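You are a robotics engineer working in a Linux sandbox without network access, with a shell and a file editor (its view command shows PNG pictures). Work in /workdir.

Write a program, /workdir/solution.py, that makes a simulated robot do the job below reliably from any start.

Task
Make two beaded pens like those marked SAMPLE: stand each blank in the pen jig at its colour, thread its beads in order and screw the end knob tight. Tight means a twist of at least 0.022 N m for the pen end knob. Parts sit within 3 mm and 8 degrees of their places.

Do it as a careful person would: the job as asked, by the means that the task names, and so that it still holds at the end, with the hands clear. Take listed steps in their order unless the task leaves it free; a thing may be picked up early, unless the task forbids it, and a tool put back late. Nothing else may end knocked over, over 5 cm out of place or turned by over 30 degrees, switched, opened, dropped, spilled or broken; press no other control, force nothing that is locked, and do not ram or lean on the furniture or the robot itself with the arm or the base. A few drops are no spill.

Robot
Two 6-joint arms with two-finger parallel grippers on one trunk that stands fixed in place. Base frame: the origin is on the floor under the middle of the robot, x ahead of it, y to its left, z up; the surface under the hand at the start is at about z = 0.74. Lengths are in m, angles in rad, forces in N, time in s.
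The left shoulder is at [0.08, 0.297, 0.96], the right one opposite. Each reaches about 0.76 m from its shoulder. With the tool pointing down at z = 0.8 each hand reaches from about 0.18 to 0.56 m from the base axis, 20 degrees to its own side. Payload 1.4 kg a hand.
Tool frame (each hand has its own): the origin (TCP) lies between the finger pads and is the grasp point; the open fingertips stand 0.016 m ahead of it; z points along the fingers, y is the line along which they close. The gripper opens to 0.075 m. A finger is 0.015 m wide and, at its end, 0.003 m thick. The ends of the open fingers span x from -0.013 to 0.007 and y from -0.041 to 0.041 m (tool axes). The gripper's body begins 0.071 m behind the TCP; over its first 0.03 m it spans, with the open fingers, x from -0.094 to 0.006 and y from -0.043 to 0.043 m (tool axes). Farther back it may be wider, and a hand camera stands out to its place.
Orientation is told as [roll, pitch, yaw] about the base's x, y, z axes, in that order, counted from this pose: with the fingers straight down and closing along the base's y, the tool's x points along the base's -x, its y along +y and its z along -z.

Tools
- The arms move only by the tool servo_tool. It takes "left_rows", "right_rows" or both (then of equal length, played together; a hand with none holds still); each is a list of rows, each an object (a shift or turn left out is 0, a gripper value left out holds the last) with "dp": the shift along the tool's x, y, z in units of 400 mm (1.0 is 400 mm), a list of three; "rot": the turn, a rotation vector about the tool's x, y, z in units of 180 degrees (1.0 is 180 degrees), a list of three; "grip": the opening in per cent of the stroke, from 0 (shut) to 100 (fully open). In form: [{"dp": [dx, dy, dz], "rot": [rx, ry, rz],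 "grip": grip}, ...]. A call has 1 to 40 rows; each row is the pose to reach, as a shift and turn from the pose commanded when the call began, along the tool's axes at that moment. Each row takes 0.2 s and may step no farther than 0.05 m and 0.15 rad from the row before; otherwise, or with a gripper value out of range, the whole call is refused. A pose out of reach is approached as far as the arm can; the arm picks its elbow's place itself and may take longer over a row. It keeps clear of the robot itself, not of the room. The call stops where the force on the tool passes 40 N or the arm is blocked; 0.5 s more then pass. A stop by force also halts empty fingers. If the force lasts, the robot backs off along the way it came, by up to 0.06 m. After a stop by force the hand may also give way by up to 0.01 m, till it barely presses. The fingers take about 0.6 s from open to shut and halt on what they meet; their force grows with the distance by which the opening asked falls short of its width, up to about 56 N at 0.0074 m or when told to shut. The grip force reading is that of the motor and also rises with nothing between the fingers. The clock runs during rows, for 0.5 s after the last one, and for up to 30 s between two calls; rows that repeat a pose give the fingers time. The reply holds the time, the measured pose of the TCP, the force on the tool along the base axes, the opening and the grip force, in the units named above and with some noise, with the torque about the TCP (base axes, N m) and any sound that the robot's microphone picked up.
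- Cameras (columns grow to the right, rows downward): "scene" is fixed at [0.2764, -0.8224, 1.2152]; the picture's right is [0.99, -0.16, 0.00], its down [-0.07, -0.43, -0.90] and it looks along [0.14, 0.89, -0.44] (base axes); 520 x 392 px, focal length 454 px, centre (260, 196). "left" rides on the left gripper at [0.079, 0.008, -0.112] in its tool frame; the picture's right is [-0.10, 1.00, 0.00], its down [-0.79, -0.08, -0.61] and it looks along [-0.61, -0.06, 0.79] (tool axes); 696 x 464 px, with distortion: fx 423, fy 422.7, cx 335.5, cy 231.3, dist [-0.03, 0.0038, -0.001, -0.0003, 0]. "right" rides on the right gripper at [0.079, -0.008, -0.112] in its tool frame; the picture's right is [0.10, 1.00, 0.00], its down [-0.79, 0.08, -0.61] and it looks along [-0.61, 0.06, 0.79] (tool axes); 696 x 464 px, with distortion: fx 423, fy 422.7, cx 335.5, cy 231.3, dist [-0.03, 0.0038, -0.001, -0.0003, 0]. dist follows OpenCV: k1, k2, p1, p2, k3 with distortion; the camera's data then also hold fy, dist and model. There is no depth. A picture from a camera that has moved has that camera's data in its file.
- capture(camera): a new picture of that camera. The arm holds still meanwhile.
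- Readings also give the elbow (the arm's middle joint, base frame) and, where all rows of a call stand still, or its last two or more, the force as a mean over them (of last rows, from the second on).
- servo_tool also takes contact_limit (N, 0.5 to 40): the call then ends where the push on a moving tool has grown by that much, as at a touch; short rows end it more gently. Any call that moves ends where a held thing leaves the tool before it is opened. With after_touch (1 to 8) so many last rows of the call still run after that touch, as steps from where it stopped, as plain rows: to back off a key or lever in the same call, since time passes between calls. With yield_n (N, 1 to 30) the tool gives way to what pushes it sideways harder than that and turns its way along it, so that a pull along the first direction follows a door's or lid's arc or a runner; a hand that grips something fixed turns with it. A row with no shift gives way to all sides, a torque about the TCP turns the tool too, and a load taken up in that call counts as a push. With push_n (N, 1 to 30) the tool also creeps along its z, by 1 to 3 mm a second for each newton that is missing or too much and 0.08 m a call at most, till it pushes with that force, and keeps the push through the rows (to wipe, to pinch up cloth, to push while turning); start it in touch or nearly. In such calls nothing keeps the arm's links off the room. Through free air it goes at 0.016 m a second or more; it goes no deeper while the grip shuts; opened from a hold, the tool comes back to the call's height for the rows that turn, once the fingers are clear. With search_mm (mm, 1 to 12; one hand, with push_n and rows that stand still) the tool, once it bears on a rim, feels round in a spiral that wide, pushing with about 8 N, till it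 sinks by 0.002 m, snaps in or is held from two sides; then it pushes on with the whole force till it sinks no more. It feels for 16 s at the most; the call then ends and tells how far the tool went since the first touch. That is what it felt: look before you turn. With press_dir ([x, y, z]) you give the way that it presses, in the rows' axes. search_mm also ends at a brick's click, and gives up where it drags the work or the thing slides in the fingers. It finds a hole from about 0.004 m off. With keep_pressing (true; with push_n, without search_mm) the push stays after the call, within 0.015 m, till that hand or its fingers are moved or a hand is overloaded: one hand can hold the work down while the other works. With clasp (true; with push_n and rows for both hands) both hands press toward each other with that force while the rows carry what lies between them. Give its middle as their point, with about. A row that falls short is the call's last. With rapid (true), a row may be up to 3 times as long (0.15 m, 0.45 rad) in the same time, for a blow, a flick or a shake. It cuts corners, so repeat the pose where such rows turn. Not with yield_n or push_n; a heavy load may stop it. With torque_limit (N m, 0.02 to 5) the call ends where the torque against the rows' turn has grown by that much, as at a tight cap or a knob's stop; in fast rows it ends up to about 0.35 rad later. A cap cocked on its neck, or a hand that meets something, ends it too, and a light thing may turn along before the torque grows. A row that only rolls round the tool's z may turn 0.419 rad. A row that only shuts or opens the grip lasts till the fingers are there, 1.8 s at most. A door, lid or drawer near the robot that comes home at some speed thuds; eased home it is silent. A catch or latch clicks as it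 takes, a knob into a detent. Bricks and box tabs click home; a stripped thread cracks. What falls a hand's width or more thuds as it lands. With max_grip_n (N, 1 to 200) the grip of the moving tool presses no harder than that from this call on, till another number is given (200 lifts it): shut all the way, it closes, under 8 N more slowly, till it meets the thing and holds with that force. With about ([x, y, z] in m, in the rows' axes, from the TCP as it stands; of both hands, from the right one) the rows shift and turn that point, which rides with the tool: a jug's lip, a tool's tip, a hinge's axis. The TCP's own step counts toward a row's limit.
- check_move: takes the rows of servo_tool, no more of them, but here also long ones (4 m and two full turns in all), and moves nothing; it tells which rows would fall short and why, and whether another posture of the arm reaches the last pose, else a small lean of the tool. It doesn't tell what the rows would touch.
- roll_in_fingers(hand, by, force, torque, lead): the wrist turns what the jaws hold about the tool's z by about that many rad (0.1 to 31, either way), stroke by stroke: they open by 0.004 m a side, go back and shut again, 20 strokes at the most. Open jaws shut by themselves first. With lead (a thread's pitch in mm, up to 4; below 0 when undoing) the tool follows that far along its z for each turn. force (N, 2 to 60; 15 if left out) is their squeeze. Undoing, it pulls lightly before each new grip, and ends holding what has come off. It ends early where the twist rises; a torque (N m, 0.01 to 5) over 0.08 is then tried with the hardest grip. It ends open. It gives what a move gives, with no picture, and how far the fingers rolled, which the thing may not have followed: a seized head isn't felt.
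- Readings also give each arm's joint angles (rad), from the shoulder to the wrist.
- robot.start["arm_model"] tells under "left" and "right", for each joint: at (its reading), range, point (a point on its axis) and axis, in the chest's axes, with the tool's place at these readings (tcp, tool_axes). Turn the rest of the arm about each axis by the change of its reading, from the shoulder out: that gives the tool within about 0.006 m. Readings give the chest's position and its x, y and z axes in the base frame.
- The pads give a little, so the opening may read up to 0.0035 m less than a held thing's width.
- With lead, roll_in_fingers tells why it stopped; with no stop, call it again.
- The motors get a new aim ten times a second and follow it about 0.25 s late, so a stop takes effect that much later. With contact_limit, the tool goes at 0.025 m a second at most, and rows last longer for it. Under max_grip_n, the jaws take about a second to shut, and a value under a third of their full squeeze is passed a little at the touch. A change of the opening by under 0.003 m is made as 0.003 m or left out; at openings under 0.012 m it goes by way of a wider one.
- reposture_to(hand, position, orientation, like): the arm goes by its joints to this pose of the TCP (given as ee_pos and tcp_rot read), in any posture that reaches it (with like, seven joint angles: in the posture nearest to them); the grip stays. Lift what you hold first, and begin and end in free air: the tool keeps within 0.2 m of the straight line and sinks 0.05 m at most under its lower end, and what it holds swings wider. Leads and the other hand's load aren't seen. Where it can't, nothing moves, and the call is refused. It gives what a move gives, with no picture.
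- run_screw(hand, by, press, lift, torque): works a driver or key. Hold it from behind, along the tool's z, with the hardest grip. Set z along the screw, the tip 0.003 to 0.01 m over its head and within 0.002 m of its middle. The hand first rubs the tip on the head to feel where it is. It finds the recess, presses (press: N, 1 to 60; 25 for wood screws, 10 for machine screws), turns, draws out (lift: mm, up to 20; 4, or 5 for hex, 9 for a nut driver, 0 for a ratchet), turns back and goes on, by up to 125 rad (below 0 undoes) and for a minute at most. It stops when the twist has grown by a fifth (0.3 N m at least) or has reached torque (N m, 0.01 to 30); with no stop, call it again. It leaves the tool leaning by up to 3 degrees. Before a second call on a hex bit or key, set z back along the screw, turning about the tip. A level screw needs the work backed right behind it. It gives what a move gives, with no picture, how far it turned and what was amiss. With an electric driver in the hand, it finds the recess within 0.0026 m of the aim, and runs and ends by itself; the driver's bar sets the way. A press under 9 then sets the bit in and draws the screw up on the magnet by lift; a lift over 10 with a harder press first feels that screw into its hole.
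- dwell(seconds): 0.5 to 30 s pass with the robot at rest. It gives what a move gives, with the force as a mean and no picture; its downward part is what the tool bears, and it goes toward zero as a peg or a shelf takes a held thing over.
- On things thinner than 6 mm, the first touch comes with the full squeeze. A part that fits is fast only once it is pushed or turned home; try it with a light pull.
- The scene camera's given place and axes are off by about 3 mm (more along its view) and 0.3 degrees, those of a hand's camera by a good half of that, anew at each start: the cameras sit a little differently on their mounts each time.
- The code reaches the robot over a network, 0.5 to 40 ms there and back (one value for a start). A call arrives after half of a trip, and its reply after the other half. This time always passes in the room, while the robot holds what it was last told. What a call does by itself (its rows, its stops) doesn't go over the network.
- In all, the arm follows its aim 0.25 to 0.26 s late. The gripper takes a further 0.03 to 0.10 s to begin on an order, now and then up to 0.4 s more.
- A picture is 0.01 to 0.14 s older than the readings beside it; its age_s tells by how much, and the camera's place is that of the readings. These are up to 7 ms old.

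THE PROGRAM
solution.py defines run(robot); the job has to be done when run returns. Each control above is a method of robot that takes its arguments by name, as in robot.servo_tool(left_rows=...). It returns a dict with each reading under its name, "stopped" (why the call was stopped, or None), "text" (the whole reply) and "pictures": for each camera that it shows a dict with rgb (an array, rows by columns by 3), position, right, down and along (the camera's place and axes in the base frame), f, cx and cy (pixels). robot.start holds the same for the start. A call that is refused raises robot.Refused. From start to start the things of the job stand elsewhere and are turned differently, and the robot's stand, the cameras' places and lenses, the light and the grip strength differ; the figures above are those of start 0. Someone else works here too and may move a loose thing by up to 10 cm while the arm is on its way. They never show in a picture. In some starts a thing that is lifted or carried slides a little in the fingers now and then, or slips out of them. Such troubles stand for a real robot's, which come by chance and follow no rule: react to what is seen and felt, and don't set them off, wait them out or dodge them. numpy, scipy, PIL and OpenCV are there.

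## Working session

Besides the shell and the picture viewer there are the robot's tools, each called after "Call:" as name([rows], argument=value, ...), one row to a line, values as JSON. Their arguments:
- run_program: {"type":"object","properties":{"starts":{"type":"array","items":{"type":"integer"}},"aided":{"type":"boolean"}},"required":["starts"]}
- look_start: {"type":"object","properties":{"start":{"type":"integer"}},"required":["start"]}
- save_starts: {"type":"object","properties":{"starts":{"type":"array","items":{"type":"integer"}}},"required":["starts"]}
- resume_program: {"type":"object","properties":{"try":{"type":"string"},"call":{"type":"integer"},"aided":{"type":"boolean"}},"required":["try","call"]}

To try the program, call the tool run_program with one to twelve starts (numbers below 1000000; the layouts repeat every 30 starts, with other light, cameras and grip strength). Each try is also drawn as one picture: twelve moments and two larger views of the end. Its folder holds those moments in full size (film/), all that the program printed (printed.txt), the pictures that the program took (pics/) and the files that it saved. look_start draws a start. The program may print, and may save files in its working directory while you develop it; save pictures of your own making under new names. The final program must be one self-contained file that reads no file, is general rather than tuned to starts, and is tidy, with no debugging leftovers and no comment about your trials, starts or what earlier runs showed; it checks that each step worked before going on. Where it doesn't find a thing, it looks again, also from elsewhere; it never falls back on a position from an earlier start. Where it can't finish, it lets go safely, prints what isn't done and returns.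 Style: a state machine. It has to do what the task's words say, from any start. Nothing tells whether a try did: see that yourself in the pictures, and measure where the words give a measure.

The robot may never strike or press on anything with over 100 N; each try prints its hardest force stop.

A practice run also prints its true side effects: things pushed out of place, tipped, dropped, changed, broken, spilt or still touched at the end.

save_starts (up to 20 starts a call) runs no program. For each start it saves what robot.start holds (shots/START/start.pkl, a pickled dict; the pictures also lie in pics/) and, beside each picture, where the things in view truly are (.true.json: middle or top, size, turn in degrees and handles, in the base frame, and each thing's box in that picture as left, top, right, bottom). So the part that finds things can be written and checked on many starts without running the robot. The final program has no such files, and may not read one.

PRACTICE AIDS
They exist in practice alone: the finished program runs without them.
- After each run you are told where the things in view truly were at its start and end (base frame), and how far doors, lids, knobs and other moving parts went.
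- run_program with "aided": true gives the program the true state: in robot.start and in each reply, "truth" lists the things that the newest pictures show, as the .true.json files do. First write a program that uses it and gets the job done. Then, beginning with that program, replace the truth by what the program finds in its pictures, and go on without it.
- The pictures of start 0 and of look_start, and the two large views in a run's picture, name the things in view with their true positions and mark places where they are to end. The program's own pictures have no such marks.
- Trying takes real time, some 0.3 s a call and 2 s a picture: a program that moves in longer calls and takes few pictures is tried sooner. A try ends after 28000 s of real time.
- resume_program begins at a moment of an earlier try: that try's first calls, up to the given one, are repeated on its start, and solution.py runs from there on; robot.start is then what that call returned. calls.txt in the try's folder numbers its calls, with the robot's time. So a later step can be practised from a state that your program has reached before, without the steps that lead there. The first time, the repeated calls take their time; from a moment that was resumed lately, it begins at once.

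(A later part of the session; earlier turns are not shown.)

```bash
cd /workdir && wc -l src/* && ls runs | tail -12 && cat src/80_job*
```

```text
    34 src/00_head.py
   101 src/10_geom.py
   235 src/20_arm.py
   326 src/30_rig.py
   134 src/40_calib.py
   280 src/50_parts.py
   358 src/60_scene.py
   273 src/70_plan.py
   134 src/75_look.py
   573 src/80_job.py
  2448 total
036_start0
037_start0
038_start60
038_start67
039_start61
039_start62
039_start63
039_start65
039_start70
039_start76
039_start78
039_start97

# ---------------------------------------------------------------- the job

PATIENCE = 5            # setbacks of one step before its pen is given up
SQUEEZE = 18.0
TWIST = 0.045           # N m at which a stroke on the knob ends; tight is 0.022


class State(enum.Enum):
    SURVEY = 'survey'
    CHOOSE = 'choose'
    INSPECT = 'inspect'
    PICK = 'pick'
    SET_DOWN = 'set_down'
    STAND = 'stand'
    THREAD = 'thread'
    START_KNOB = 'start_knob'
    TIGHTEN = 'tighten'
    RECOVER = 'recover'
    FINISH = 'finish'
    DONE = 'done'


class Job:
    """The state machine. Each state is a method that returns the next state or raises a Setback."""

    def __init__(self, robot):
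        self.rig = Rig(robot)
        self.scene = Scene()
        self.planner = Planner(self.rig, self.scene)
        self.state = State.SURVEY
        self.recipes = {}       # what each sample bears, from the collar up
        self.tight = set()
        self.setbacks = collections.Counter()
        self.step = None        # the pen in work, and how many parts it has; -1 before its blank stands
        self.part = None        # the loose part that is to be picked
        self.hand = None
        self.held = None        # the part in that hand: its pose in tool axes, the end that goes first at -z
        self.facing = None      # the tool's axes for bringing it to the jig
        self.exits = {}         # the shift that takes a hand out of a narrow place
        self.tours = 0
        self.errands = []       # parts that have to be moved away from the jig while it is empty, each with its step
        self.retried = False    # the held part has had its second go at the jig

    def advance(self):
        try:
            self.state = getattr(self, self.state.value)()
        except (Setback, self.rig.robot.Refused) as trouble:
            print(f'{self.state.value}: {trouble}')
            self.setbacks[self.step] += 1
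            hopeless = self.setbacks[self.step] > PATIENCE + 2 or self.setbacks[None] >= PATIENCE
            self.state = State.FINISH if hopeless else State.RECOVER

    # ------------------------------------------------------------ states

    def survey(self):
        """Look the table over with both hands; the first time, also calibrate and read the samples."""
        rig, scene = self.rig, self.scene
        views = self.tour()
        if not self.recipes:
            calibrate(rig.hands, views)
            scene.find_fixtures(views)
        scene.find_loose(views)
        if not self.recipes:
            self.recipes = {name: scene.read_sample(name, self.look_at(origin + 0.075 * UP, (10, 22), (0.2, 0.25, 0.3)) + views)
                            + [KNOB] for name, origin in scene.samples.items()}
        steps = {kind: (name, recipe.index(kind)) for name, recipe in self.recipes.items() for kind in recipe}
        self.errands = [(part, steps[part.kind]) for part in scene.parts
                        if not scene.pens and part.kind in steps and self.setbacks[steps[part.kind]] < 2
                        and self.planner.hemmed_in(part, steps[part.kind][0], self.recipes)]
        return State.CHOOSE

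    def choose(self):
        """After the errands both blanks come first, then all beads, then the knobs."""
        self.part = None
        if self.errands:
            self.part, self.step = self.errands.pop()
            return State.INSPECT
        steps = [(name, self.scene.progress(name)) for name in BLANKS if name not in self.tight]
        steps = [step for step in steps if self.setbacks[step] < PATIENCE]
        if not steps:
            return State.FINISH

        def urgency(step):
            left = len(self.recipes[step[0]]) - step[1]
            return step[1] >= 0, left <= 1, self.setbacks[step], left

        self.step = min(steps, key=urgency)
        return State.TIGHTEN if self.step[1] == len(self.recipes[self.step[0]]) else State.INSPECT

    def inspect(self):
        """Look closely at the likeliest part till one proves to be of the wanted kind."""
        scene, kind = self.scene, self.wanted
        group = next((group for group in LOOKALIKES if kind in group), (kind,))
        guesses = [part for part in scene.parts if part.kind is kind or part.kind in group and not part.checked]
        if not guesses:
            raise Setback(f'no {kind.name} is in view')
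        guess = max(guesses, key=lambda part: (part.kind is kind, part is self.part, part.quality))
        focus, views = guess.pose.p + 0.02 * UP * (kind.blank and guess.upright), []
        for count in (2, 4):
            views = self.look_at(focus, (40, 28, 55, 70, 82), (0.17, 0.2, 0.24, 0.3), count, views)
            fits = [scene.locate_blank(guess, views)] if kind.blank else [scene.locate(k, guess.pose.p, views) for k in group]
            found = sorted(filter(None, fits), key=lambda part: -part.claim - 0.1 * (part.kind is guess.kind))
            if found and found[0].upright and all(rival.claim < found[0].claim - 0.2 for rival in found[1:]):
                break
        scene.parts.remove(guess)
        if not found:
            if guess.quality > 1.0:
                raise Setback(f'the {guess.kind.name} is no longer where it was')
            return State.INSPECT
        self.part = found[0]
        self.part.checked = True
        scene.parts.append(self.part)
        return State.PICK if self.part.kind is kind else State.INSPECT

    def pick(self):
        rig, scene, part = self.rig, self.scene, self.part
        grasp = self.planner.grasp(part, self.name)
        if grasp is None:
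            raise Setback(f'the fingers cannot get at the {part.kind.name}')
        hand = self.hand = grasp.hand
        self.park(rig.other(hand))
        hold = Pose(np.zeros(3), part.pose.R).inverse() @ grasp.pose
        standing = part.kind.blank and part.upright
        entry = 0.025 * UP - 0.05 * ahead(grasp.pose.R) if standing else 0.05 * UP
        self.go(hand, (part.pose @ hold).shifted(entry), grasp.gap)
        views = [rig.look(hand.name)]
        solids, height = scene.tall_solids(part), scene.seat(part)[2]
        self.exits[hand] = entry
        rig.settle(hand, (follow_loose(part, views, solids, height) @ hold).shifted(0.022 * UP), 0.0015, 0.008, 1)
        views.append(rig.look(hand.name))
        part.pose = follow_loose(part, views, solids, height)
        for _ in range(3):
            goal = rig.settle(hand, part.pose @ hold, 0.0008, 0.012, 4)
            views.append(rig.look(hand.name))
            aimed, part.pose = part.pose, follow_loose(part, views, solids, height)
            if norm(part.pose.p - aimed.p) < 0.002:
                break
        surplus = (hand.pose.apply(GRIP) - goal.apply(GRIP))[2]
        if surplus > 0.0012:
            rig.glide(hand, hand.aim.shifted(-surplus * UP), step=0.002)
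        rig.grip(hand, 0, max_grip_n=SQUEEZE)
        if abs(hand.gap + 0.8 * MM - grasp.width) > 0.0018:
            rig.grip(hand, grasp.gap)
            raise Setback(f'the fingers did not close on the {part.kind.name} as expected')
        scene.parts.remove(part)
        seat = squared_up(part.kind, hand.pose.inverse() @ part.pose)
        self.take(Part(part.kind, Pose(seat.p, seat.R @ rot_x(math.pi * (grasp.end > 0)))))
        self.exits[hand] = lift_of(part) * UP
        self.withdraw(hand)
        self.retried = False
        self.check_hold([rig.look(hand.name)])
        return self.onward()

    def set_down(self):
        """Rest the held part on the table, to be grasped anew."""
        rig, hand = self.rig, self.hand
        pose, placed = self.planner.set_down(hand, self.held, self.name)
        self.park(rig.other(hand))
        self.go(hand, pose.shifted(0.04 * UP))
        rig.settle(hand, pose.shifted(0.007 * UP), 0.002, tries=2)
        self.exits[hand] = 0.05 * UP
        rig.glide(hand, hand.aim.shifted(-0.009 * UP), step=0.002)
        self.let_go()
        self.scene.parts.append(placed)
        self.setbacks[self.step] += 0.5
        return State.CHOOSE

    def stand(self):
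        """Stand the held blank in the jig."""
        rig, scene, hand, name = self.rig, self.scene, self.hand, self.name
        hole = scene.holes[name]
        depth = JIG_TOP - STANDING - BLANK_FOOT
        posts = self.bring(hole, depth, hole + 0.035 * UP, (25, 38))
        for height in (0.01, 0.007, 0.007):
            rig.settle(hand, self.hover(hole, height), 0.001, tries=4)
            side = self.watch(posts)[1]
            hole = find_marks([RINGS[name]], scene.holes[name], [side], [self.outline], across(side, hole)).pose.p
            if norm((self.foot - hole)[:2]) < 0.002 and angle_between(hand.pose.R @ self.held.axis, UP) < 2.5 * DEG:
                break
        self.exits[hand] = 0.07 * UP
        rig.glide(hand, hand.aim.shifted((hole[2] - self.foot[2] - depth - 0.003) * UP), step=0.004, contact_limit=8)
        if hole[2] - self.foot[2] < depth - 0.015:
            raise Setback(f'the {name} blank did not go into the jig')
        scene.pens[name] = []
        self.exits[hand] = -BACK_OFF * ahead(self.facing) + 0.01 * UP
        self.let_go()
        return self.check_pen()

    def thread(self):
        """Put the held bead on the rod, take it well down and let it slide the rest of the way."""
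        hand, beads = self.hand, self.scene.pens[self.name]
        tip = self.put_on(0.0035, 0.0075, 0.004)
        self.exits[hand] = 0.05 * UP
        self.rig.glide(hand, hand.aim.shifted((tip[2] - self.foot[2] - self.descent) * UP), step=0.004)
        beads.append(self.held.kind)
        self.exits[hand] = -BACK_OFF * ahead(self.facing) + 0.01 * UP
        self.let_go()
        return self.check_pen()

    def start_knob(self):
        """Set the held knob on the rod and turn it till the thread bites, which a light pull proves."""
        rig, scene, hand, name = self.rig, self.scene, self.hand, self.name
        self.put_on(0.0055, 0.0055, 0.0)
        self.park(rig.other(hand))
        centre = (hand.pose @ self.held.pose).p
        yaws = headings_from(hand, hand.aim, centre, Space(scene.tall_solids(name)), self.planner.resting(hand))
        rig.send({hand: [hand.joints_for(hand.aim.turned(rot_z(yaw), centre), 0) for yaw in yaws]})
        seated, top = hand.aim, scene.pens[name][-1]
        below = hand.pose.local(find_marks([top], centre - (0.012 + top.height / 2) * UP, [rig.look(hand.name)], [self.outline]).pose.p)
        low = hand.pose.p[2]
        for _ in range(8):
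            if hand.pose.p[2] < low + 0.006:
                rig.glide(hand, hand.aim.shifted(0.004 * UP), step=0.002)
        view = rig.look(hand.name)
        rise = hand.pose.p[2] - low
        left = find_marks([top], hand.pose.apply(below) - rise / 2 * UP, [view], [self.outline], np.diag([0.3, 0.3, 1.0])).pose.p
        if hand.pose.apply(below)[2] - left[2] > rise / 2:
            self.setbacks[self.step] += 1
            self.withdraw(hand)
            if self.setbacks[self.step] < PATIENCE:
                return State.START_KNOB
            raise Setback('the knob does not take the thread')
        rig.glide(hand, seated, step=0.002)
        scene.pens[name].append(KNOB)
        self.exits[hand] = 0.035 * UP
        self.let_go()
        return State.CHOOSE

    def tighten(self):
        """One hand holds the barrel while the other turns the knob, stroke by stroke, till the twist ends two strokes."""
        rig, scene, name = self.rig, self.scene, self.name
        hand, pitch, first, last, hold = self.planner.screwing(name)
        self.park(hand)
        self.hold_barrel(rig.other(hand), hold)
        top = scene.pens[name][-2]
        marks = [lowered(top, 0.011 + top.height / 2), KNOB]
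        centre = scene.on_axis(name, scene.stack_top(name, -1) + 0.011)
        centres = np.array([centre, centre])        # of the knob, as the hand finds it at the end and at the start of its stroke

        def arc(start, end, rise):
            yaws = np.linspace(start, end, math.ceil(abs(end - start) / YAW_STEP) + 1)
            points = np.transpose([np.interp(yaws, (last, first), column) for column in centres.T])
            return [hand.reach(holding(point + rise * UP, attitude(yaw, pitch))) for yaw, point in zip(yaws, points)]

        def allowed(end):
            """The end of the stroke, drawn in to where the robot still lets the arms come."""
            paths = [arc(middle, end, rise) for rise in (0, 0.03)]
            count = min(rig.playable(hand, path) for path in paths)
            return end if count == len(paths[0]) else middle + (end - middle) * max(count - 2, 0) / (len(paths[0]) - 1)

        middle = (first + last) / 2
        self.go(hand, holding(centre + 0.03 * UP, attitude(middle, pitch)), 0.028)
        self.exits[hand] = 0.035 * UP
        first, last = allowed(first), allowed(last)
        if first - last < 0.4:
            raise Setback(f'no room to turn the knob of the {name} pen')
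        points, sights = [], []
        for start, end in ((middle, last), (last, first)):
            rig.send({hand: arc(start, end, 0.03) + arc(end, end, 0.02)})
            view = rig.look(hand.name)
            fit = find_marks(marks, centre, [view], free=across(view, centre), reach=0.011)
            points.append(fit.pose.p if fit.quality > 0.5 else centre)
            sights.append(points[-1] - view.camera.p)
        centres[:] = meeting(np.array(points), sights, centre)
        yaw, turned, stops = first, 0.0, 0
        while stops < 2:
            if turned > 24 * math.pi or rig.other(hand).gap < BLANKS[name].radius:
                raise Setback(f'the knob of the {name} pen does not get tight')
            rig.send({hand: arc(yaw, first, 0.005) + arc(first, first, 0.003) + arc(first, first, 0.001)})
            rig.grip(hand, 0, max_grip_n=SQUEEZE)
            if abs(hand.gap + 0.5 * MM - 2 * KNOB.radius) > 0.002:
                if hand.gap < 0.005 and not turned and self.setbacks[self.step]:
                    scene.pens[name].pop()
                rig.grip(hand, 0.028)
                raise Setback(f'the fingers did not close on the knob of the {name} pen')
            stopped = rig.send({hand: arc(first, last, 0.001)[1:]}, torque_limit=TWIST)
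            yaw = first + wrap(heading(ahead(hand.aim.R)) - first)
            rig.grip(hand, 0.028)
            turned += max(first - yaw, 0.5)
            stops = stops + 1 if stopped and 'torque' in stopped and first - yaw < 0.7 * (first - last) else 0
        self.withdraw(hand)
        self.park(hand)
        rig.grip(rig.other(hand), 0.04)
        self.tight.add(name)
        return State.CHOOSE

    def recover(self):
        """Get the hands free, see what the pen in work still bears, and look the table over again."""
        rig = self.rig
        if self.held and self.hand.gap < 0.002:
            self.take(None)
        for hand in rig.hands:
            if not (self.held and hand is self.hand) and hand.gap < 0.022:
                rig.grip(hand, 0.034)
        for hand in rig.hands:
            self.withdraw(hand)
        if self.held:
            spent, self.retried = self.retried, self.setbacks[self.step] > 2 or not self.held.kind.blank
            return State.SET_DOWN if spent else self.onward()
        if self.step and KNOB not in self.scene.pens.get(self.name, [KNOB]):
            self.take_stock()
        return State.SURVEY

    def finish(self):
        """Put down what is still held and take the hands away."""
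        for _ in range(3):
            for hand in self.rig.hands:
                with contextlib.suppress(Setback, self.rig.robot.Refused):
                    self.park(hand)
                    if self.held and hand is self.hand:
                        self.set_down()
        return State.DONE

    def report(self):
        for name in BLANKS:
            if name not in self.scene.pens:
                print(f'Not done: the {name} blank does not stand in the jig.')
            elif name not in self.tight:
                missing = ', '.join(kind.name for kind in self.recipes[name][len(self.scene.pens[name]):])
                print(f'Not done: the {name} pen ' + (f'lacks {missing}.' if missing else 'is not screwed tight.'))
            else:
                print(f'The {name} pen is done.')

    # ------------------------------------------------------------ moving

    @property
    def name(self):
        return self.step[0]

    @property
    def wanted(self):
        name, count = self.step
        return BLANKS[name] if count < 0 else self.recipes[name][count]

    def onward(self):
        """The state that comes next for the held part."""
        kind = self.held.kind
        self.facing = self.planner.facing(self.hand, self.held, self.name)
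        if self.facing is None or not (kind.blank or self.name in self.scene.pens):
            return State.SET_DOWN
        return State.STAND if kind.blank else State.START_KNOB if kind is KNOB else State.THREAD

    def withdraw(self, hand):
        if hand in self.exits:
            shift = self.exits.pop(hand)
            poses = (hand.aim.shifted(share * shift) for share in np.linspace(0, 1, 8)[1:])
            poses = list(itertools.takewhile(lambda pose: hand.joints_for(pose, 0.01) is not None, poses))
            stopped = poses and self.rig.glide(hand, *poses)
            if stopped:
                raise Setback(f'the {hand.name} hand was stopped: {stopped}')

    def travel(self, hand, q, gap=None):
        self.withdraw(hand)
        self.rig.anchor(hand)
        if norm(q - hand.told) > 0.002 and not self.rig.travel(hand, q, self.scene.space(), gap):
            raise Setback(f'no free way for the {hand.name} hand')

    def go(self, hand, pose, gap=None):
        self.travel(hand, hand.reach(pose), gap)

    def park(self, hand):
        self.travel(hand, hand.rest)
        self.rig.anchor(hand)

    def take(self, part):
        """Note what the working hand holds."""
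        self.held = part
        if part is None:
            self.hand.load = np.zeros((0, 4))
        elif part.kind.blank:
            self.hand.load = np.array([(*part.pose.apply(z * UP), 0.006) for z in np.arange(BLANK_FOOT + 0.005, BLANK_TIP, 0.009)])
        else:
            self.hand.load = np.array([(*part.pose.p, norm(part.kind.points).max())])

    def let_go(self):
        self.rig.grip(self.hand, self.hand.gap + 0.015)
        self.take(None)
        self.withdraw(self.hand)

    def hold_barrel(self, hand, hold):
        """Grip the pen's barrel, feeling for the depth at which the fingers reach it but miss the beads."""
        rig, blank = self.rig, BLANKS[self.name]
        origin, forward = self.scene.on_axis(self.name, STANDING), ahead(hold.R)
        entry = 0.01 * UP - BACK_OFF * forward
        self.go(hand, hold.shifted(entry), 0.036)
        seen = find_marks([stub(blank)], origin, [rig.look(hand.name)], free=hold.R * [0, 1, 0]).pose.p
        hold = hold.shifted(seen - origin)
        self.exits[hand] = entry
        rig.glide(hand, hold.shifted(0.008 * UP), step=0.006)
        for _ in range(4):
            rig.settle(hand, hold, 0.001, 0.008, 3)
            rig.grip(hand, 0, max_grip_n=22)
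            surplus = hand.gap + MM - 2 * blank.radius
            if abs(surplus) < 0.0012:
                return
            rig.grip(hand, 0.036)
            hold = hold.shifted(-math.copysign(0.003, surplus) * forward)
        raise Setback(f'the fingers did not close on the {self.name} barrel')

    # ------------------------------------------------------------ looking

    def tour(self):
        """Pictures from both hands along the survey poses, turned a little differently each round."""
        rig = self.rig
        if self.tours:
            for hand in rig.hands:
                self.park(hand)
        turn = (0, 6, -6)[self.tours % 3]
        self.tours += 1

        def stop(hand, index):
            x, y, z, yaw, pitch, roll = SURVEY[(index + 7 * (hand is rig.right)) % len(SURVEY)]
            return hand.solve(Pose(np.array([x, y * hand.side, z]),
                                   attitude(*np.radians([(yaw + turn) * hand.side, pitch, roll * hand.side]))))

        views = []
        rig.move_together({rig.left: stop(rig.left, 0)}, {rig.left: FULL_GAP})
        for index in range(len(SURVEY)):
            if rig.move_together({hand: stop(hand, index) for hand in rig.hands}, dict.fromkeys(rig.hands, FULL_GAP)):
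                raise Setback('a hand was stopped while looking round')
            views += [rig.look(hand.name) for hand in rig.hands]
        return views

    def look_at(self, point, slopes, ranges, count=2, views=()):
        """Pictures of a point from different sides, at these slopes (degrees) and ranges; the first of each is best."""
        rig = self.rig
        views = list(views)

        def merit(sight, reach):
            apart = min([angle_between(sight, point - view.camera.p) for view in views] + [1.2])
            return apart - 4 * reach - 0.8 * abs(math.asin(-sight[2]) - slopes[0] * DEG) if apart > 0.25 else None

        for hand in sorted(rig.hands, key=lambda hand: -hand.side * point[1]):
            self.park(rig.other(hand))
            self.withdraw(hand)
            while len(views) < count:
                posts = rig.viewpoints(hand, point, self.scene.space(), merit, ranges, np.radians(slopes))
                if not any(self.visit(hand, posts)):
                    break
                views.append(rig.look(hand.name))
            if len(views) == count:
                break
        if not views:
            raise Setback('there is no place to look from')
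        return views

    def visit(self, hand, posts):
        """Take a hand to one after the other of these viewpoints, skipping those near an earlier one; yields whether it got there."""
        self.rig.anchor(hand)
        tried = []
        for q in itertools.islice(posts, 300):
            eye = (hand.pose_at(q) @ hand.mount).p
            if len(tried) < 12 and all(norm(eye - old) > (0.07 if reached else 0.02) for old, reached in tried):
                tried.append((eye, self.rig.travel(hand, q, self.scene.space(), FULL_GAP, detours=0)))
                yield tried[-1][1]

    def check_hold(self, views, threaded=False):
        if self.hand.gap < 0.002 or follow_held(self.held, self.hand, views, threaded).quality < 0.6 * self.held.kind.least:
            raise Setback(f'the {self.held.kind.name} is not held as it should be')

    def check_pen(self):
        """See with both hands that the last part is where it belongs."""
        views = [self.rig.look(hand.name) for hand in self.rig.hands]
        if not self.scene.shows_part(self.name, self.step[1], views):
            self.take_stock()
            if self.scene.progress(self.name) <= self.step[1]:
                raise Setback(f'the {self.wanted.name} is not on its place')
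        return State.CHOOSE

    def take_stock(self):
        """Look closely at the pen in work and strike out what it does not bear."""
        scene, name = self.scene, self.name
        views = self.look_at(scene.on_axis(name, scene.stack_top(name) - 0.01), (12, 25), (0.19, 0.23, 0.28), 3)
        while name in scene.pens and scene.shows_part(name, len(scene.pens[name]) - 1, views) is False:
            if scene.pens[name]:
                scene.pens[name].pop()
            else:
                del scene.pens[name]

    # ------------------------------------------------------------ lining up

    @property
    def lead(self):
        """The end of the held part that goes first, in tool axes."""
        kind = self.held.kind
        return self.held.pose.apply((BLANK_FOOT if kind.blank else -kind.height / 2) * UP)

    @property
    def foot(self):
        return self.hand.pose.apply(self.lead)

    @property
    def descent(self):
        """How far the hand takes a part down the rod."""
        return min(0.025, TIP - self.scene.stack_top(self.name) - 0.002)

    @property
    def outline(self):
        return (self.hand.pose @ self.held.pose).apply(self.held.kind.points)

    def hover(self, spot, height):
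        """The tool pose at which the held part stands upright this high over a spot."""
        R = swing(self.facing @ self.held.axis, UP) @ self.facing
        return Pose(spot + height * UP - R @ self.lead, R)

    def bring(self, spot, depth, focus, slopes):
        """Carry the held part over a spot and set the other hand to watch it go down by depth. Returns further posts."""
        rig, hand = self.rig, self.hand
        self.go(hand, self.hover(spot, 0.028))
        self.exits[hand] = 0.03 * UP
        tool = self.hover(spot, 0)
        outline = (tool @ self.held.pose).apply(self.held.kind.points)
        others = [hole for name, hole in self.scene.holes.items() if name != self.name] + list(self.scene.samples.values())

        def merit(sight, reach):
            finger = tool.apply(finger_corners(hand.gap, -np.sign(sight @ tool.R[:, 1]), 0, 2))
            sideways = np.cross(unit(level(sight)), UP)
            return (2.5 * min(share_in_view(outline, finger, sight), 0.6) + 2 * min(abs(sideways @ ahead(tool.R)), 0.75)
                    + 25 * min(0.025, *(abs(sideways @ (pen - spot)) for pen in others)) - 5 * reach)

        work = [tool.shifted(rise * UP - back * ahead(tool.R))
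                for rise, back in ((0, 0), (0.028, 0), (-depth, 0), (0.01 - depth, BACK_OFF))]
        posts = rig.viewpoints(rig.other(hand), focus, self.scene.space(), merit, (0.2, 0.24, 0.28, 0.34), np.radians(slopes), work)
        posts = (reached and rig.allows(hand, list(map(hand.reach, work))) for reached in self.visit(rig.other(hand), posts))
        if not any(posts):
            raise Setback('there is no place to watch from')
        return posts

    def watch(self, posts, threaded=False):
        """The working hand's picture and the watching hand's, which has to show the fingertips; both correct the held part's pose."""
        rig, hand = self.rig, self.hand
        while True:
            own, side = rig.look(hand.name), rig.look(rig.other(hand).name)
            if side.inside(side.project(hand.pose.p), 20) and register(side, hand, self.outline):
                self.check_hold([own, side], threaded)
                return [own, side]
            if not any(posts):
                raise Setback(f'the {hand.name} hand is not seen from the side')

    def put_on(self, height, dip, least):
        """Line the held part up at a height over the rod and lower it to dip under the tip, of which it must sink least. Returns the tip."""
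        rig, scene, hand, name = self.rig, self.scene, self.hand, self.name
        tip = scene.on_axis(name, TIP)
        marks = rod_marks(scene.pens[name], TIP - scene.stack_top(name))
        posts = self.bring(tip, self.descent, tip, (-8, 3, 14, 26))
        for nudge in (0, 0, 1.2, -1.2, 2.4, -2.4):
            aside = nudge * MM * ahead(self.facing)
            rig.settle(hand, self.hover(tip, 0.013), 0.002, 0.008, 2)
            for spare in (2, 1, 0):
                seen, quality = find_tip(marks, level(tip) + TIP * UP, self.watch(posts), self.outline, 0.011, 0.006)
                if quality > 0.85 or not (spare and any(posts)):
                    break
            tip = seen
            for _ in range(3):
                rig.settle(hand, self.hover(tip + aside, height), 0.0005)
                tip = find_tip(marks, tip, self.watch(posts), self.outline, 0.003, 0.002)[0]
                if norm((self.foot - tip - aside)[:2]) < 0.0009:
                    break
            if rig.glide(hand, hand.aim.shifted((tip[2] - self.foot[2] - dip) * UP), step=0.002):
                raise Setback(f'the {hand.name} hand was stopped at the rod')
            rod = find_tip(marks, tip, self.watch(posts, threaded=True), self.outline, 0.005, 0)[0]
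            if tip[2] - self.foot[2] > least and norm((self.foot - rod)[:2]) < 0.0022:
                return tip
            rig.glide(hand, self.hover(tip, 0.022), step=0.005)
        raise Setback(f'the {self.held.kind.name} does not go on the rod')


def run(robot):
    job = Job(robot)
    while job.state is not State.DONE:
        job.advance()
    job.report()
```

```bash
cd /workdir && cat src/75_look*
```

```text
# ---------------------------------------------------------------- close looks

NO_TURN = np.eye(3)
SIDEWAYS = np.diag([1.0, 1.0, 0.0])


def across(view, point):
    """The two directions in which a picture shows a point move, as columns."""
    return swing(UP, point - view.camera.p) @ SIDEWAYS


def far_finger(view, tool):
    return 1 if tool.local(view.camera.p)[1] < 0 else -1


def register(view, hand, outline):
    """Shift a watching camera till the model of a hand's fingertips covers them. False if they do not show."""
    tool, gap = view.tools[hand.name]
    hidden = view.cover(2, but=[(hand.name, -1), (hand.name, 1)])
    patches = [Patch(view, tool, Kind('fingertip', BLACK, finger_corners(gap, sign, 0, 2), bores=(), cut=(-1,)),
                     hidden | view.mask([outline] * (sign == far_finger(view, tool)), 4), 0.014) for sign in (-1, 1)]
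    fit = track(patches, tool, 0.01, trust=0.06, free=across(view, tool.p))
    view.shift(tool.p - fit.pose.p)
    return fit.score > 0.25


def follow_held(part, hand, views, threaded):
    """Fit a part that a hand holds; its pose is given, and corrected, in the tool's axes.

    The hand's own picture comes first and fixes the line on which the part lies. A watching camera tells
    its place on that line, and is shifted by what is left over, so that it measures from the part itself."""
    tool, own = hand.pose, views[0]
    kind = dataclasses.replace(part.kind, bores=()) if threaded else part.kind
    pose = tool @ part.pose
    front, side = (dataclasses.replace(kind, colour=colour) if kind.colour is WHITE else kind for colour in (ANY_COLOUR, Contrast))

    def refit(patch, pose, reach, trust, stretch=np.eye(3)):
        """Fit what one picture shows: a shift across its sight line and, of a blank, the lean about that line."""
        spin = heading(patch.frame.R[:, 2] @ pose.R) * kind.blank
        return track([patch], Pose(pose.p, pose.R @ rot_z(spin)), reach, (0.05 * kind.blank, 0, 0), trust,
                     stretch @ patch.frame.R @ SIDEWAYS)

    patches = [Patch(own, pose, front, own.cover(1), 0.011)]
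    fit = refit(patches[0], pose, 0.005, 0.15)
    pose = fit.pose
    for view in views[1:]:
        hidden = view.cover(1, but=[(hand.name, far_finger(view, tool))])
        flat, ray = across(view, pose.p), unit(pose.p - own.camera.p)
        slant = flat @ flat.T @ ray
        stretch = np.eye(3) + (0.4 + 1.6 * kind.blank) * np.outer(slant, slant)
        seen = refit(Patch(view, pose, side, hidden, 0.013 + 0.01 * kind.blank), pose, 0.006, 0.08, stretch).pose
        pose = pose.turned(swing(pose.R[:, 2], seen.R[:, 2]), tool.apply(GRIP))
        offset = flat @ flat.T @ (seen.p - pose.p)
        slide = offset @ slant / (slant @ slant + 0.1)
        slide *= (0.6 + 0.4 * (abs(slide) > 0.004)) * (norm(offset - slide * slant) < 0.0012 + 0.4 * kind.blank * norm(offset))
        pose = pose.shifted(slide * ray)
        view.shift(slide * slant - offset)
        patches.append(Patch(view, pose, side, hidden, 0.011))
        pose = track(patches, pose, 0.001, trust=0.5).pose
    part.pose = tool.inverse() @ pose
    return fit


def squared_up(kind, pose):
    """A part's pose in tool axes once the pads have shut on it and turned it flat against them."""
    if kind.points is BALL:
        return pose.shifted([0, -pose.p[1], 0])
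    closing = pose.R[1]
    kept = np.eye(3)[abs(closing).argmax()] if kind.square or abs(closing[2]) > 0.7 else np.array([1, 1, 0])
    grip = pose.local(GRIP)[2] * UP * kind.blank
    pose = pose.turned(swing(pose.R @ (closing * kept), [0, 1, 0]), pose.apply(grip))
    return pose.shifted([0, -pose.apply(grip)[1], 0])


def share_in_view(outline, finger, sight):
    """How much of a held part shows beside the finger in front of it, seen along a sight line."""
    part, cover = (cv2.convexHull(np.float32(points @ swing(UP, sight)[:, :2] / MM)) for points in (outline, finger))
    return 1 - cv2.intersectConvexConvex(part, cover)[0] / cv2.contourArea(part)


def follow_loose(part, views, solids, height):
    """Fit a resting part again from the pictures of the hand that comes for it, if they show it.

    The nearest has the last word; along its sight line, the height at which the part should rest counts for half."""
    standing = part.kind.blank and part.upright
    kind = stub(part.kind) if standing else part.kind
    patches = patches_of(kind, part.pose.p, views, solids, margin=0.014)
    if not patches:
        return part.pose
    tilt = 0 if part.upright else 0.08
    fit = track(patches, part.pose, 0.008, (tilt, tilt, 0.08 * kind.square), 0.12)
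    near = track(patches[:1], fit.pose, 0.006, trust=0.15, free=patches[0].frame.R @ SIDEWAYS)
    if max(fit.quality, near.quality) < kind.least:
        raise Setback(f'the {kind.name} is no longer where it was')
    ray = patches[0].frame.R[:, 2]
    return near.pose.shifted(0.5 * ray * (height - near.pose.p[2]) * ray[2] / max(ray[2] ** 2, 0.3) * (not kind.blank))


def lowered(kind, drop):
    """A kind of part about an origin that lies so far above its middle."""
    return dataclasses.replace(kind, points=kind.points - drop * UP, bores=())


def rod_marks(beads, free):
    """What shows of a pen near the rod's tip, as kinds with their origin at that tip."""
    marks = [Kind('rod', BRASS, lathe((1.5, -length / MM), (1.5, 0)), bores=(), cut=(-1,)) for length in (min(free, 0.03), 0.005)]
    return marks + [lowered(kind, free + kind.height / 2) for kind in beads[-1:] if free < 0.012]


def find_tip(marks, tip, views, in_front, reach, rise):
    """The rod's tip, within reach beside and rise above or below a point, and how well the last view shows the rod there."""
    beyond = Kind('rod', BRASS, lathe((1.5, 1.5), (1.5, 6)), bores=(), cut=(-1, 1))
    patches = [[Patch(view, Pose(tip, NO_TURN), kind, view.cover(1) | view.mask([in_front], 2), reach + 0.006)
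                for kind in [beyond] + marks] for view in views]

    def doubt(positions, rotations):
        goes_on = np.mean([np.maximum(own[0].match(positions, rotations)[0], 0) for own in patches], 0)
        return 0.4 * goes_on + 0.0006 / reach * np.log1p((norm(positions - tip) / (3 * MM)) ** 2 / 2)

    guesses = [pose for high in np.arange(-rise, rise + MM, 2 * MM) for pose in scatter(tip + high * UP, reach, MM)]
    pose = fit_pose([patch for own in patches for patch in own[1:]], guesses, np.diag([MM, MM, min(rise, MM)]), doubt=doubt).pose
    score, seen = np.mean([patch.match(pose.p[None], pose.R[None]) for patch in patches[-1][1:]], 0)
    return pose.p, score[0] / max(seen[0], 0.35)


def find_marks(marks, point, views, in_front=(), free=np.eye(3), reach=0.007):
    """Fit upright shapes that share one origin near a point; in_front are the corners of what may hide them."""
    prior = Pose(point, NO_TURN)
    patches = []
    for view in views:
        hidden = view.cover(1) | view.mask(in_front, 2)
        patches += [Patch(view, prior, kind, hidden, max(reach, 0.007) + 0.004) for kind in marks]
    return track(patches, prior, reach, trust=0.0006 / reach, free=free)
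```

```bash
cd /workdir && cat src/50_parts*
```

```text
# ---------------------------------------------------------------- parts and their outlines

@dataclass(frozen=True)
class Colour:
    """A range of hue (degrees), saturation and brightness (the table has 100)."""
    hue: float
    spread: float
    pale: float
    vivid: float = 2.0
    dark: float = 22.0
    bright: float = 999.0
    bleaches: bool = False      # in strong light it shows as white

    def likeness(self, hsv):
        off = abs((hsv[..., 0] - self.hue + 180) % 360 - 180)
        terms = [(self.spread - off) / (0.4 * self.spread), (hsv[..., 1] - self.pale) / (0.03 + 0.25 * abs(self.pale)),
                 (self.vivid - hsv[..., 1]) / 0.06, (hsv[..., 2] - self.dark) / (1 + 0.25 * self.dark),
                 (self.bright - hsv[..., 2]) / (0.3 * self.bright)]
        glare = [(hsv[..., 2] - 135) / 30, (0.2 - hsv[..., 1]) / 0.06]
        return np.maximum(np.clip(terms, 0, 1).prod(0), self.bleaches * np.clip(glare, 0, 1).prod(0)).astype(np.float32)


class Contrast:
    """Stands in for the colour of a colourless part in a hand: lighter than the fingers and unlike the wall behind."""

    @staticmethod
    def likeness(hsv):
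        fingers, wall = np.percentile(hsv[..., 2], (15, 70)) + 1
        terms = [(hsv[..., 2] / fingers - 1.4) / 0.4, (abs(hsv[..., 2] / wall - 1) - 0.04) / 0.1]
        return cv2.morphologyEx(np.clip(terms, 0, 1).prod(0).astype(np.float32), cv2.MORPH_OPEN, np.ones((5, 5)))


def lathe(*profile):
    """Points of a solid of revolution from pairs of radius and height in mm."""
    turns = np.arange(18) * 20 * DEG
    return np.array([(r * math.cos(a), r * math.sin(a), z) for r, z in profile for a in turns]) * [1.008 * MM, 1.008 * MM, MM]


def block(size, bevel):
    corners = np.array(list(itertools.product((-0.5, 0.5), repeat=3)))
    return np.vstack([corners * (np.array(size) - 2 * bevel * (1 - face)) for face in np.eye(3)]) * MM


@dataclass(eq=False)
class Kind:
    """A sort of part: its colour and the points whose hull is its shape, with z along its bore."""
    name: str
    colour: Colour
    points: np.ndarray
    bores: tuple = (-1, 1)      # the ends at which a hole shows
    square: bool = False        # it has to be gripped by opposite faces
    cut: tuple = ()             # the ends at which the shape merely leaves off
    ribbed: bool = False        # it has a ribbed dome
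    blank: bool = False
    least: float = 0.55         # a poorer fit than this shows something else

    @property
    def size(self):
        return np.ptp(self.points, axis=0)

    @property
    def middle(self):
        return self.points.min(0) + self.size / 2

    @property
    def height(self):
        return self.size[2]

    @property
    def radius(self):
        return norm(self.points[:, :2]).max()

    def unsteadiness(self, rotations):
        """From 0 where the part lies on a face or on its side to 1 where it needs something to lean on."""
        up = rotations[:, 2]
        steady = (up ** 4).sum(1) if self.square else up[:, 2] ** 4 + (1 - up[:, 2] ** 2) ** 2
        upside_down = np.maximum(-up[:, 2] - 0.2, 0) * (len(self.bores) == 1)
        return np.sqrt(np.maximum(2 - 2 * steady, 0)) * (self.points is not BALL) * (1 + 2 * self.ribbed) + 10 * upside_down


BALL = lathe(*[(math.sqrt(81 - z * z), z) for z in (-8, -6.2, -3.4, 0, 3.4, 6.2, 8)])
CUBE = block((15, 15, 15), 0.7)
PINK, TEAL = Colour(345, 22, 0.2), Colour(178, 30, 0.2)
WOOD, BRASS = Colour(30, 14, 0.28), Colour(44, 22, 0.16)
WHITE, BLACK, ANY_COLOUR = Colour(0, 999, -1, 0.18, 106), Colour(0, 999, -1, 0.38, 0, 70), Colour(0, 999, -1, dark=-1)
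GOLD = Kind('gold spacer', Colour(40, 15, 0.42), lathe((6.6, -4), (8, -2.6), (8, 2.6), (6.6, 4)))
KNOB = Kind('end knob', WHITE, bores=(-1,), ribbed=True, least=0.35,
            points=lathe((6.2, -7.75), (6.9, -7), (6.9, 0.8), (6.2, 3.8), (4.5, 6.1), (2.2, 7.4), (0, 7.75)))
CREAM = Kind('cream ball', Colour(48, 34, 0.055, 0.34, 65, bleaches=True), BALL)
DAISY = Kind('yellow daisy', Colour(52, 19, 0.24), lathe((9, -5), (10.1, -3.8), (10.1, 3.8), (9, 5)))
BARREL = Kind('white barrel', WHITE, lathe((5, -10.5), (6.6, -6.5), (7.4, -2.2), (7.4, 2.2), (6.6, 6.5), (5, 10.5)))
BEADS = [GOLD, CREAM, DAISY, BARREL,
         Kind('pink ball', Colour(340, 19, 0.2, 0.68), BALL),
         Kind('green ball', Colour(116, 36, 0.2), BALL),
         Kind('blue ball', Colour(218, 24, 0.3), BALL),
         Kind('red book', Colour(0, 14, 0.48), block((17.8, 11.8, 21.8), 0.7), square=True),
         Kind('purple cube', Colour(270, 26, 0.26), CUBE, square=True),
         Kind('orange cube', Colour(24, 12, 0.5), CUBE, square=True)]
LOOKALIKES = [(CREAM, BARREL, KNOB), (GOLD, DAISY)]
# A blank's origin is the middle of its barrel.
BLANK_FOOT, BLANK_COLLAR, BLANK_TIP = -0.049, 0.039, 0.115
BLANKS = {name: Kind(f'{name} blank', colour, lathe((6, -35), (6, 35)), bores=(), blank=True)
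          for name, colour in (('pink', PINK), ('teal', TEAL))}
ROD, ROD_MIDDLE = Kind('rod', BRASS, lathe((1.5, -38), (1.5, 38)), bores=()), 0.077 * UP
RINGS = {name: Kind(f'{name} ring', colour, lathe((14, 0)), bores=())
         for name, colour in (('pink', Colour(328, 44, 0.08)), ('teal', TEAL))}
HOLDER = Kind('blank holder', WOOD, block((120, 60, 40), 0), bores=())
BOARD = Kind('bead board', Colour(36, 24, 0.16), block((180, 95, 12), 0), bores=())


def to_hsv(rgb):
    return cv2.cvtColor(np.ascontiguousarray(rgb, np.float32), cv2.COLOR_RGB2HSV)


def blur(image, sigma):
    return cv2.GaussianBlur(image, (0, 0), sigma)


def slopes(image):
    return [cv2.Sobel(image, cv2.CV_32F, *order, scale=0.125) for order in ((1, 0), (0, 1))]


class Patch:
    """The piece of a picture where a part is expected, seen head-on, as evidence for that kind of part."""
    RAYS = np.stack([np.cos(np.arange(48) * 7.5 * DEG), np.sin(np.arange(48) * 7.5 * DEG)], 1).astype(np.float32)
    SIDES = RAYS[np.arange(48) % 3 != 2] @ rot_z(3.75 * DEG)[:2, :2].astype(np.float32)

    def __init__(self, view, pose, kind, hidden, margin=0.012):
        self.kind, self.middle = kind, kind.middle
        self.points = kind.points - self.middle
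        point = pose.apply(self.middle)
        ahead = unit(point - view.camera.p)
        right = unit(np.cross(ahead, UP + 0.001))
        self.frame = Pose(view.camera.p, np.array([right, np.cross(ahead, right), ahead]).T)
        self.close = view.scale(point) > 2.4 / MM
        self.step = max(0.3 * MM, 0.7 / view.scale(point), norm(self.points).max() / 110)
        self.zoom = norm(point - view.camera.p) / self.step
        self.half = int((norm(self.points).max() + margin) / self.step)
        grid = (np.moveaxis(np.mgrid[:2 * self.half + 1, :2 * self.half + 1][::-1], 0, -1) - self.half) * self.step
        pixels = view.project(point + grid @ self.frame.R[:, :2].T)
        self.rgb = sample(view.balanced(), pixels)
        clear = np.float32(view.inside(pixels, 1) & (sample(np.float32(hidden), pixels) < 0.01))
        inner = blur(cv2.erode(clear, np.ones((3, 3))), 1.0) ** 2
        usual = np.median(self.rgb.max(2)[clear > 0]) if clear.any() else 100
        likeness = kind.colour.likeness(to_hsv(blur(self.rgb, 0.7) * (100 / np.clip(usual, 40, 125))))
        shade = np.log(blur(self.rgb, 1.0) + 12)
        light = shade.mean(2, keepdims=True)
        across, down = slopes(np.dstack([light, 1.5 * (shade - light)]))
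        xx, yy, xy = (across * across).sum(2), (down * down).sum(2), (across * down).sum(2)
        peak = cv2.dilate(xx + yy, np.ones((5, 5))) + 0.012 ** 2
        self.edges = np.dstack([(xx - yy) / peak, 2 * xy / peak, *(3.6 * s for s in slopes(blur(likeness, 1.3)))]) * inner[..., None]
        self.grain = blur(self.edges[..., :2], 1.3)
        self.area = np.dstack([blur(likeness * clear, 1.5), clear, light])

    def pixels(self, local):
        return (local[..., :2] / local[..., 2:] * self.zoom + self.half).astype(np.float32)

    def outline(self, centres, axes):
        """For each pose: the middle in the patch, and points and normals around the outline."""
        middle = self.pixels(centres)[:, None]
        corners = self.pixels(centres[:, None] + self.points @ axes.transpose(0, 2, 1)) - middle
        rim = np.take_along_axis(corners, (corners @ self.RAYS.T).argmax(1)[..., None], 1)
        chords = np.roll(rim, -1, 1) - rim
        lengths = norm(chords).astype(float) + 1e-4
        walked = np.cumsum(lengths / lengths.sum(1, keepdims=True))
        wanted = (np.arange(len(rim) * 40) + 0.5) / 40
        k = np.searchsorted(walked, wanted)
        left = (walked[k] - wanted) * np.repeat(lengths.sum(1), 40)
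        along = unit(chords.reshape(-1, 2)[k])
        points = (rim + chords).reshape(-1, 2)[k] - left[:, None] * along
        return middle, points.reshape(-1, 40, 2), (along[:, ::-1] * [1, -1]).reshape(-1, 40, 2)

    def colouring(self, centres):
        """For upright parts at these places: the share of the near side that has their colour, less that beside them."""
        near = -unit(level(self.frame.R[:, 2]))
        radius, height = self.kind.size[:2].mean() / 2, self.kind.height
        face = [0.9 * radius * rot_z(turn) @ near + rise * height * UP
                for turn in np.linspace(-0.8, 0.8, 5) for rise in np.linspace(-0.35, 0.35, 5)]
        beside = [(self.kind.radius + 1.2 * MM) * sign * self.frame.R[:, 0] for sign in (-1, 1)]
        face, beside = (sample(self.area, self.pixels(self.frame.local(centres[:, None] + spots)))[..., 0].mean(1)
                        for spots in (face, beside))
        return face - 0.5 * beside

    @staticmethod
    def across(edges, normal):
        """From 1 where an edge in the picture runs across the normal to -1 where it runs along it."""
        x, y = normal[..., 0], normal[..., 1]
        return (x * x - y * y) * edges[..., 0] + 2 * x * y * edges[..., 1]

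    def match(self, positions, rotations):
        """How well the part in each of these poses explains the patch, and how much of its outline is in view."""
        centres, axes = self.frame.local(positions + rotations @ self.middle), self.frame.R.T @ rotations
        middle, rim, normal = self.outline(centres, axes)
        bore = axes[:, :, 2]
        counts = np.ones(rim.shape[:2])
        for end in self.kind.cut:
            counts *= end * (normal * unit(bore[:, None, :2])).sum(2) < 0.3
        if self.kind.ribbed and self.kind.colour is WHITE:      # where it faces down, bright metal mirrors the table
            counts *= np.clip(0.6 - normal[..., 1], 0.3, 1)
        edges = sample(self.edges, middle + rim)
        contour = self.across(edges, normal) - 0.6 * (normal * edges[..., 2:]).sum(2)
        inside, outside = sample(self.area, middle + 0.65 * rim), sample(self.area, middle + rim + 1.8 * MM / self.step * normal)
        score = ((contour + 0.6 * (inside[..., 0] - outside[..., 0])) * counts).sum(1) / counts.sum(1)
        for end in self.kind.bores:
            mouth = centres + end * self.kind.height / 2 * bore
            facing = np.clip((-end * (bore * unit(mouth)).sum(1) - 0.2) / 0.35, 0, 1)
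            ring = self.RAYS[::6] @ axes[:, :, :2].transpose(0, 2, 1)
            hole, land = (sample(self.area, self.pixels(mouth[:, None] + r * ring)) for r in (1.1 * MM, 3.6 * MM))
            dark = np.tanh((land[..., 2] - hole[..., 2].mean(1, keepdims=True)) / 0.25) * land[..., 1] * hole[..., 1]
            score += 0.5 * facing * (np.sort(dark, 1)[:, :6].mean(1) - 0.25 * hole[..., 1].mean(1))
        if self.kind.ribbed and self.close:
            ring, pole = self.RAYS[::2] @ axes[:, :, :2].transpose(0, 2, 1), bore[:, None]
            for latitude, weight in ((-0.07, 0.5), (0.3, -0.4), (0.55, -0.4), (0.85, -0.4)):     # the dome's edge, then its ribs
                outward = math.cos(latitude) * ring + math.sin(latitude) * pole
                dome = centres[:, None] + 0.7 * MM * pole + 6.9 * MM * outward
                facing = np.maximum(-(outward * unit(dome)).sum(2) - 0.25, 0)
                meridian = unit((pole - math.sin(latitude) * outward)[..., :2])
                grain = self.across(sample(self.grain, self.pixels(dome)), meridian)
                score += weight * (grain * facing).sum(1) / (facing.sum(1) + 1)
        return score, (sample(self.area, middle + rim)[..., 1] * counts).sum(1) / counts.sum(1)


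@dataclass
class Fit:
    pose: Pose
    score: float        # the match, less the doubt about the pose
    quality: float      # the match of what is in view
    seen: float         # the share of the outline that is in view


def fit_pose(patches, guesses, spread, turn=(0, 0, 0), doubt=None, rounds=9, keep=4):
    """Climb from the best guesses to the pose that the patches show.

    spread maps unit noise to a shift, turn scales the noise about the part's own axes, and
    doubt(positions, rotations) is taken off the match."""
    random = np.random.default_rng(0)

    def judge(positions, rotations):
        score, seen = np.mean([patch.match(positions, rotations) for patch in patches], 0)
        return score - (doubt(positions, rotations) if doubt else 0), score, seen

    positions, rotations = np.array([g.p for g in guesses]), np.array([g.R for g in guesses])
    best = np.argsort(-judge(positions, rotations)[0])[:keep]
    positions, rotations = positions[best], rotations[best]
    brood = 120 // len(best)
    for size in np.geomspace(1, 0.07, rounds):
        noise = random.normal(size=(len(best), brood, 6)) * size
        noise[:, 0] = 0
        noise[:, 1::3, 3:] = 0
        positions = (positions[:, None] + noise[..., :3] @ np.transpose(spread)).reshape(-1, 3)
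        rotations = np.repeat(rotations, brood, 0) @ Rotation.from_rotvec(noise[..., 3:].reshape(-1, 3) * turn).as_matrix()
        worth, score, seen = judge(positions, rotations)
        best = worth.reshape(-1, brood).argmax(1) + brood * np.arange(len(best))
        positions, rotations = positions[best], rotations[best]
    k = worth[best].argmax()
    return Fit(Pose(positions[k], rotations[k]), worth[best[k]], score[best[k]] / max(seen[best[k]], 0.35), seen[best[k]])


def forgiving(patches, fit):
    """The same fit, judged with each picture allowed to be a little off."""
    offsets = np.array([(u, v, 0) for u in np.linspace(-2, 2, 9) for v in np.linspace(-2, 2, 9)])
    gains = []
    for patch in patches:
        score = patch.match(fit.pose.p + MM * offsets @ patch.frame.R.T, np.tile(fit.pose.R, (len(offsets), 1, 1)))[0]
        gains.append((score - 0.02 * norm(offsets) ** 2).max() - score[len(offsets) // 2])
    return Fit(fit.pose, fit.score + np.mean(gains), fit.quality + np.mean(gains) / max(fit.seen, 0.35), fit.seen)


def track(patches, prior, reach, turn=(0, 0, 0), trust=0.25, free=np.eye(3)):
    """Fit a pose that is expected within reach of prior, along the columns of free, and within these turns about its own axes."""
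    noise = np.random.default_rng(1).normal(size=(400, 6)) * np.linspace(0, 1, 400)[:, None]
    guesses = [Pose(prior.p + free @ n[:3] * reach / 2, prior.R @ rot_exp(n[3:] * turn)) for n in noise]

    def doubt(positions, rotations):
        shift = norm(positions - prior.p) / (3 * MM)
        twist = (2 - 2 * rotations[:, :, 2] @ prior.R[:, 2]) / (10 * DEG) ** 2
        return trust * (np.log1p(shift ** 2 / 2) + 0.6 * np.log1p(twist / 2))

    return fit_pose(patches, guesses, 1.5 * MM * free, np.minimum(turn, 0.1), doubt, 11)
```

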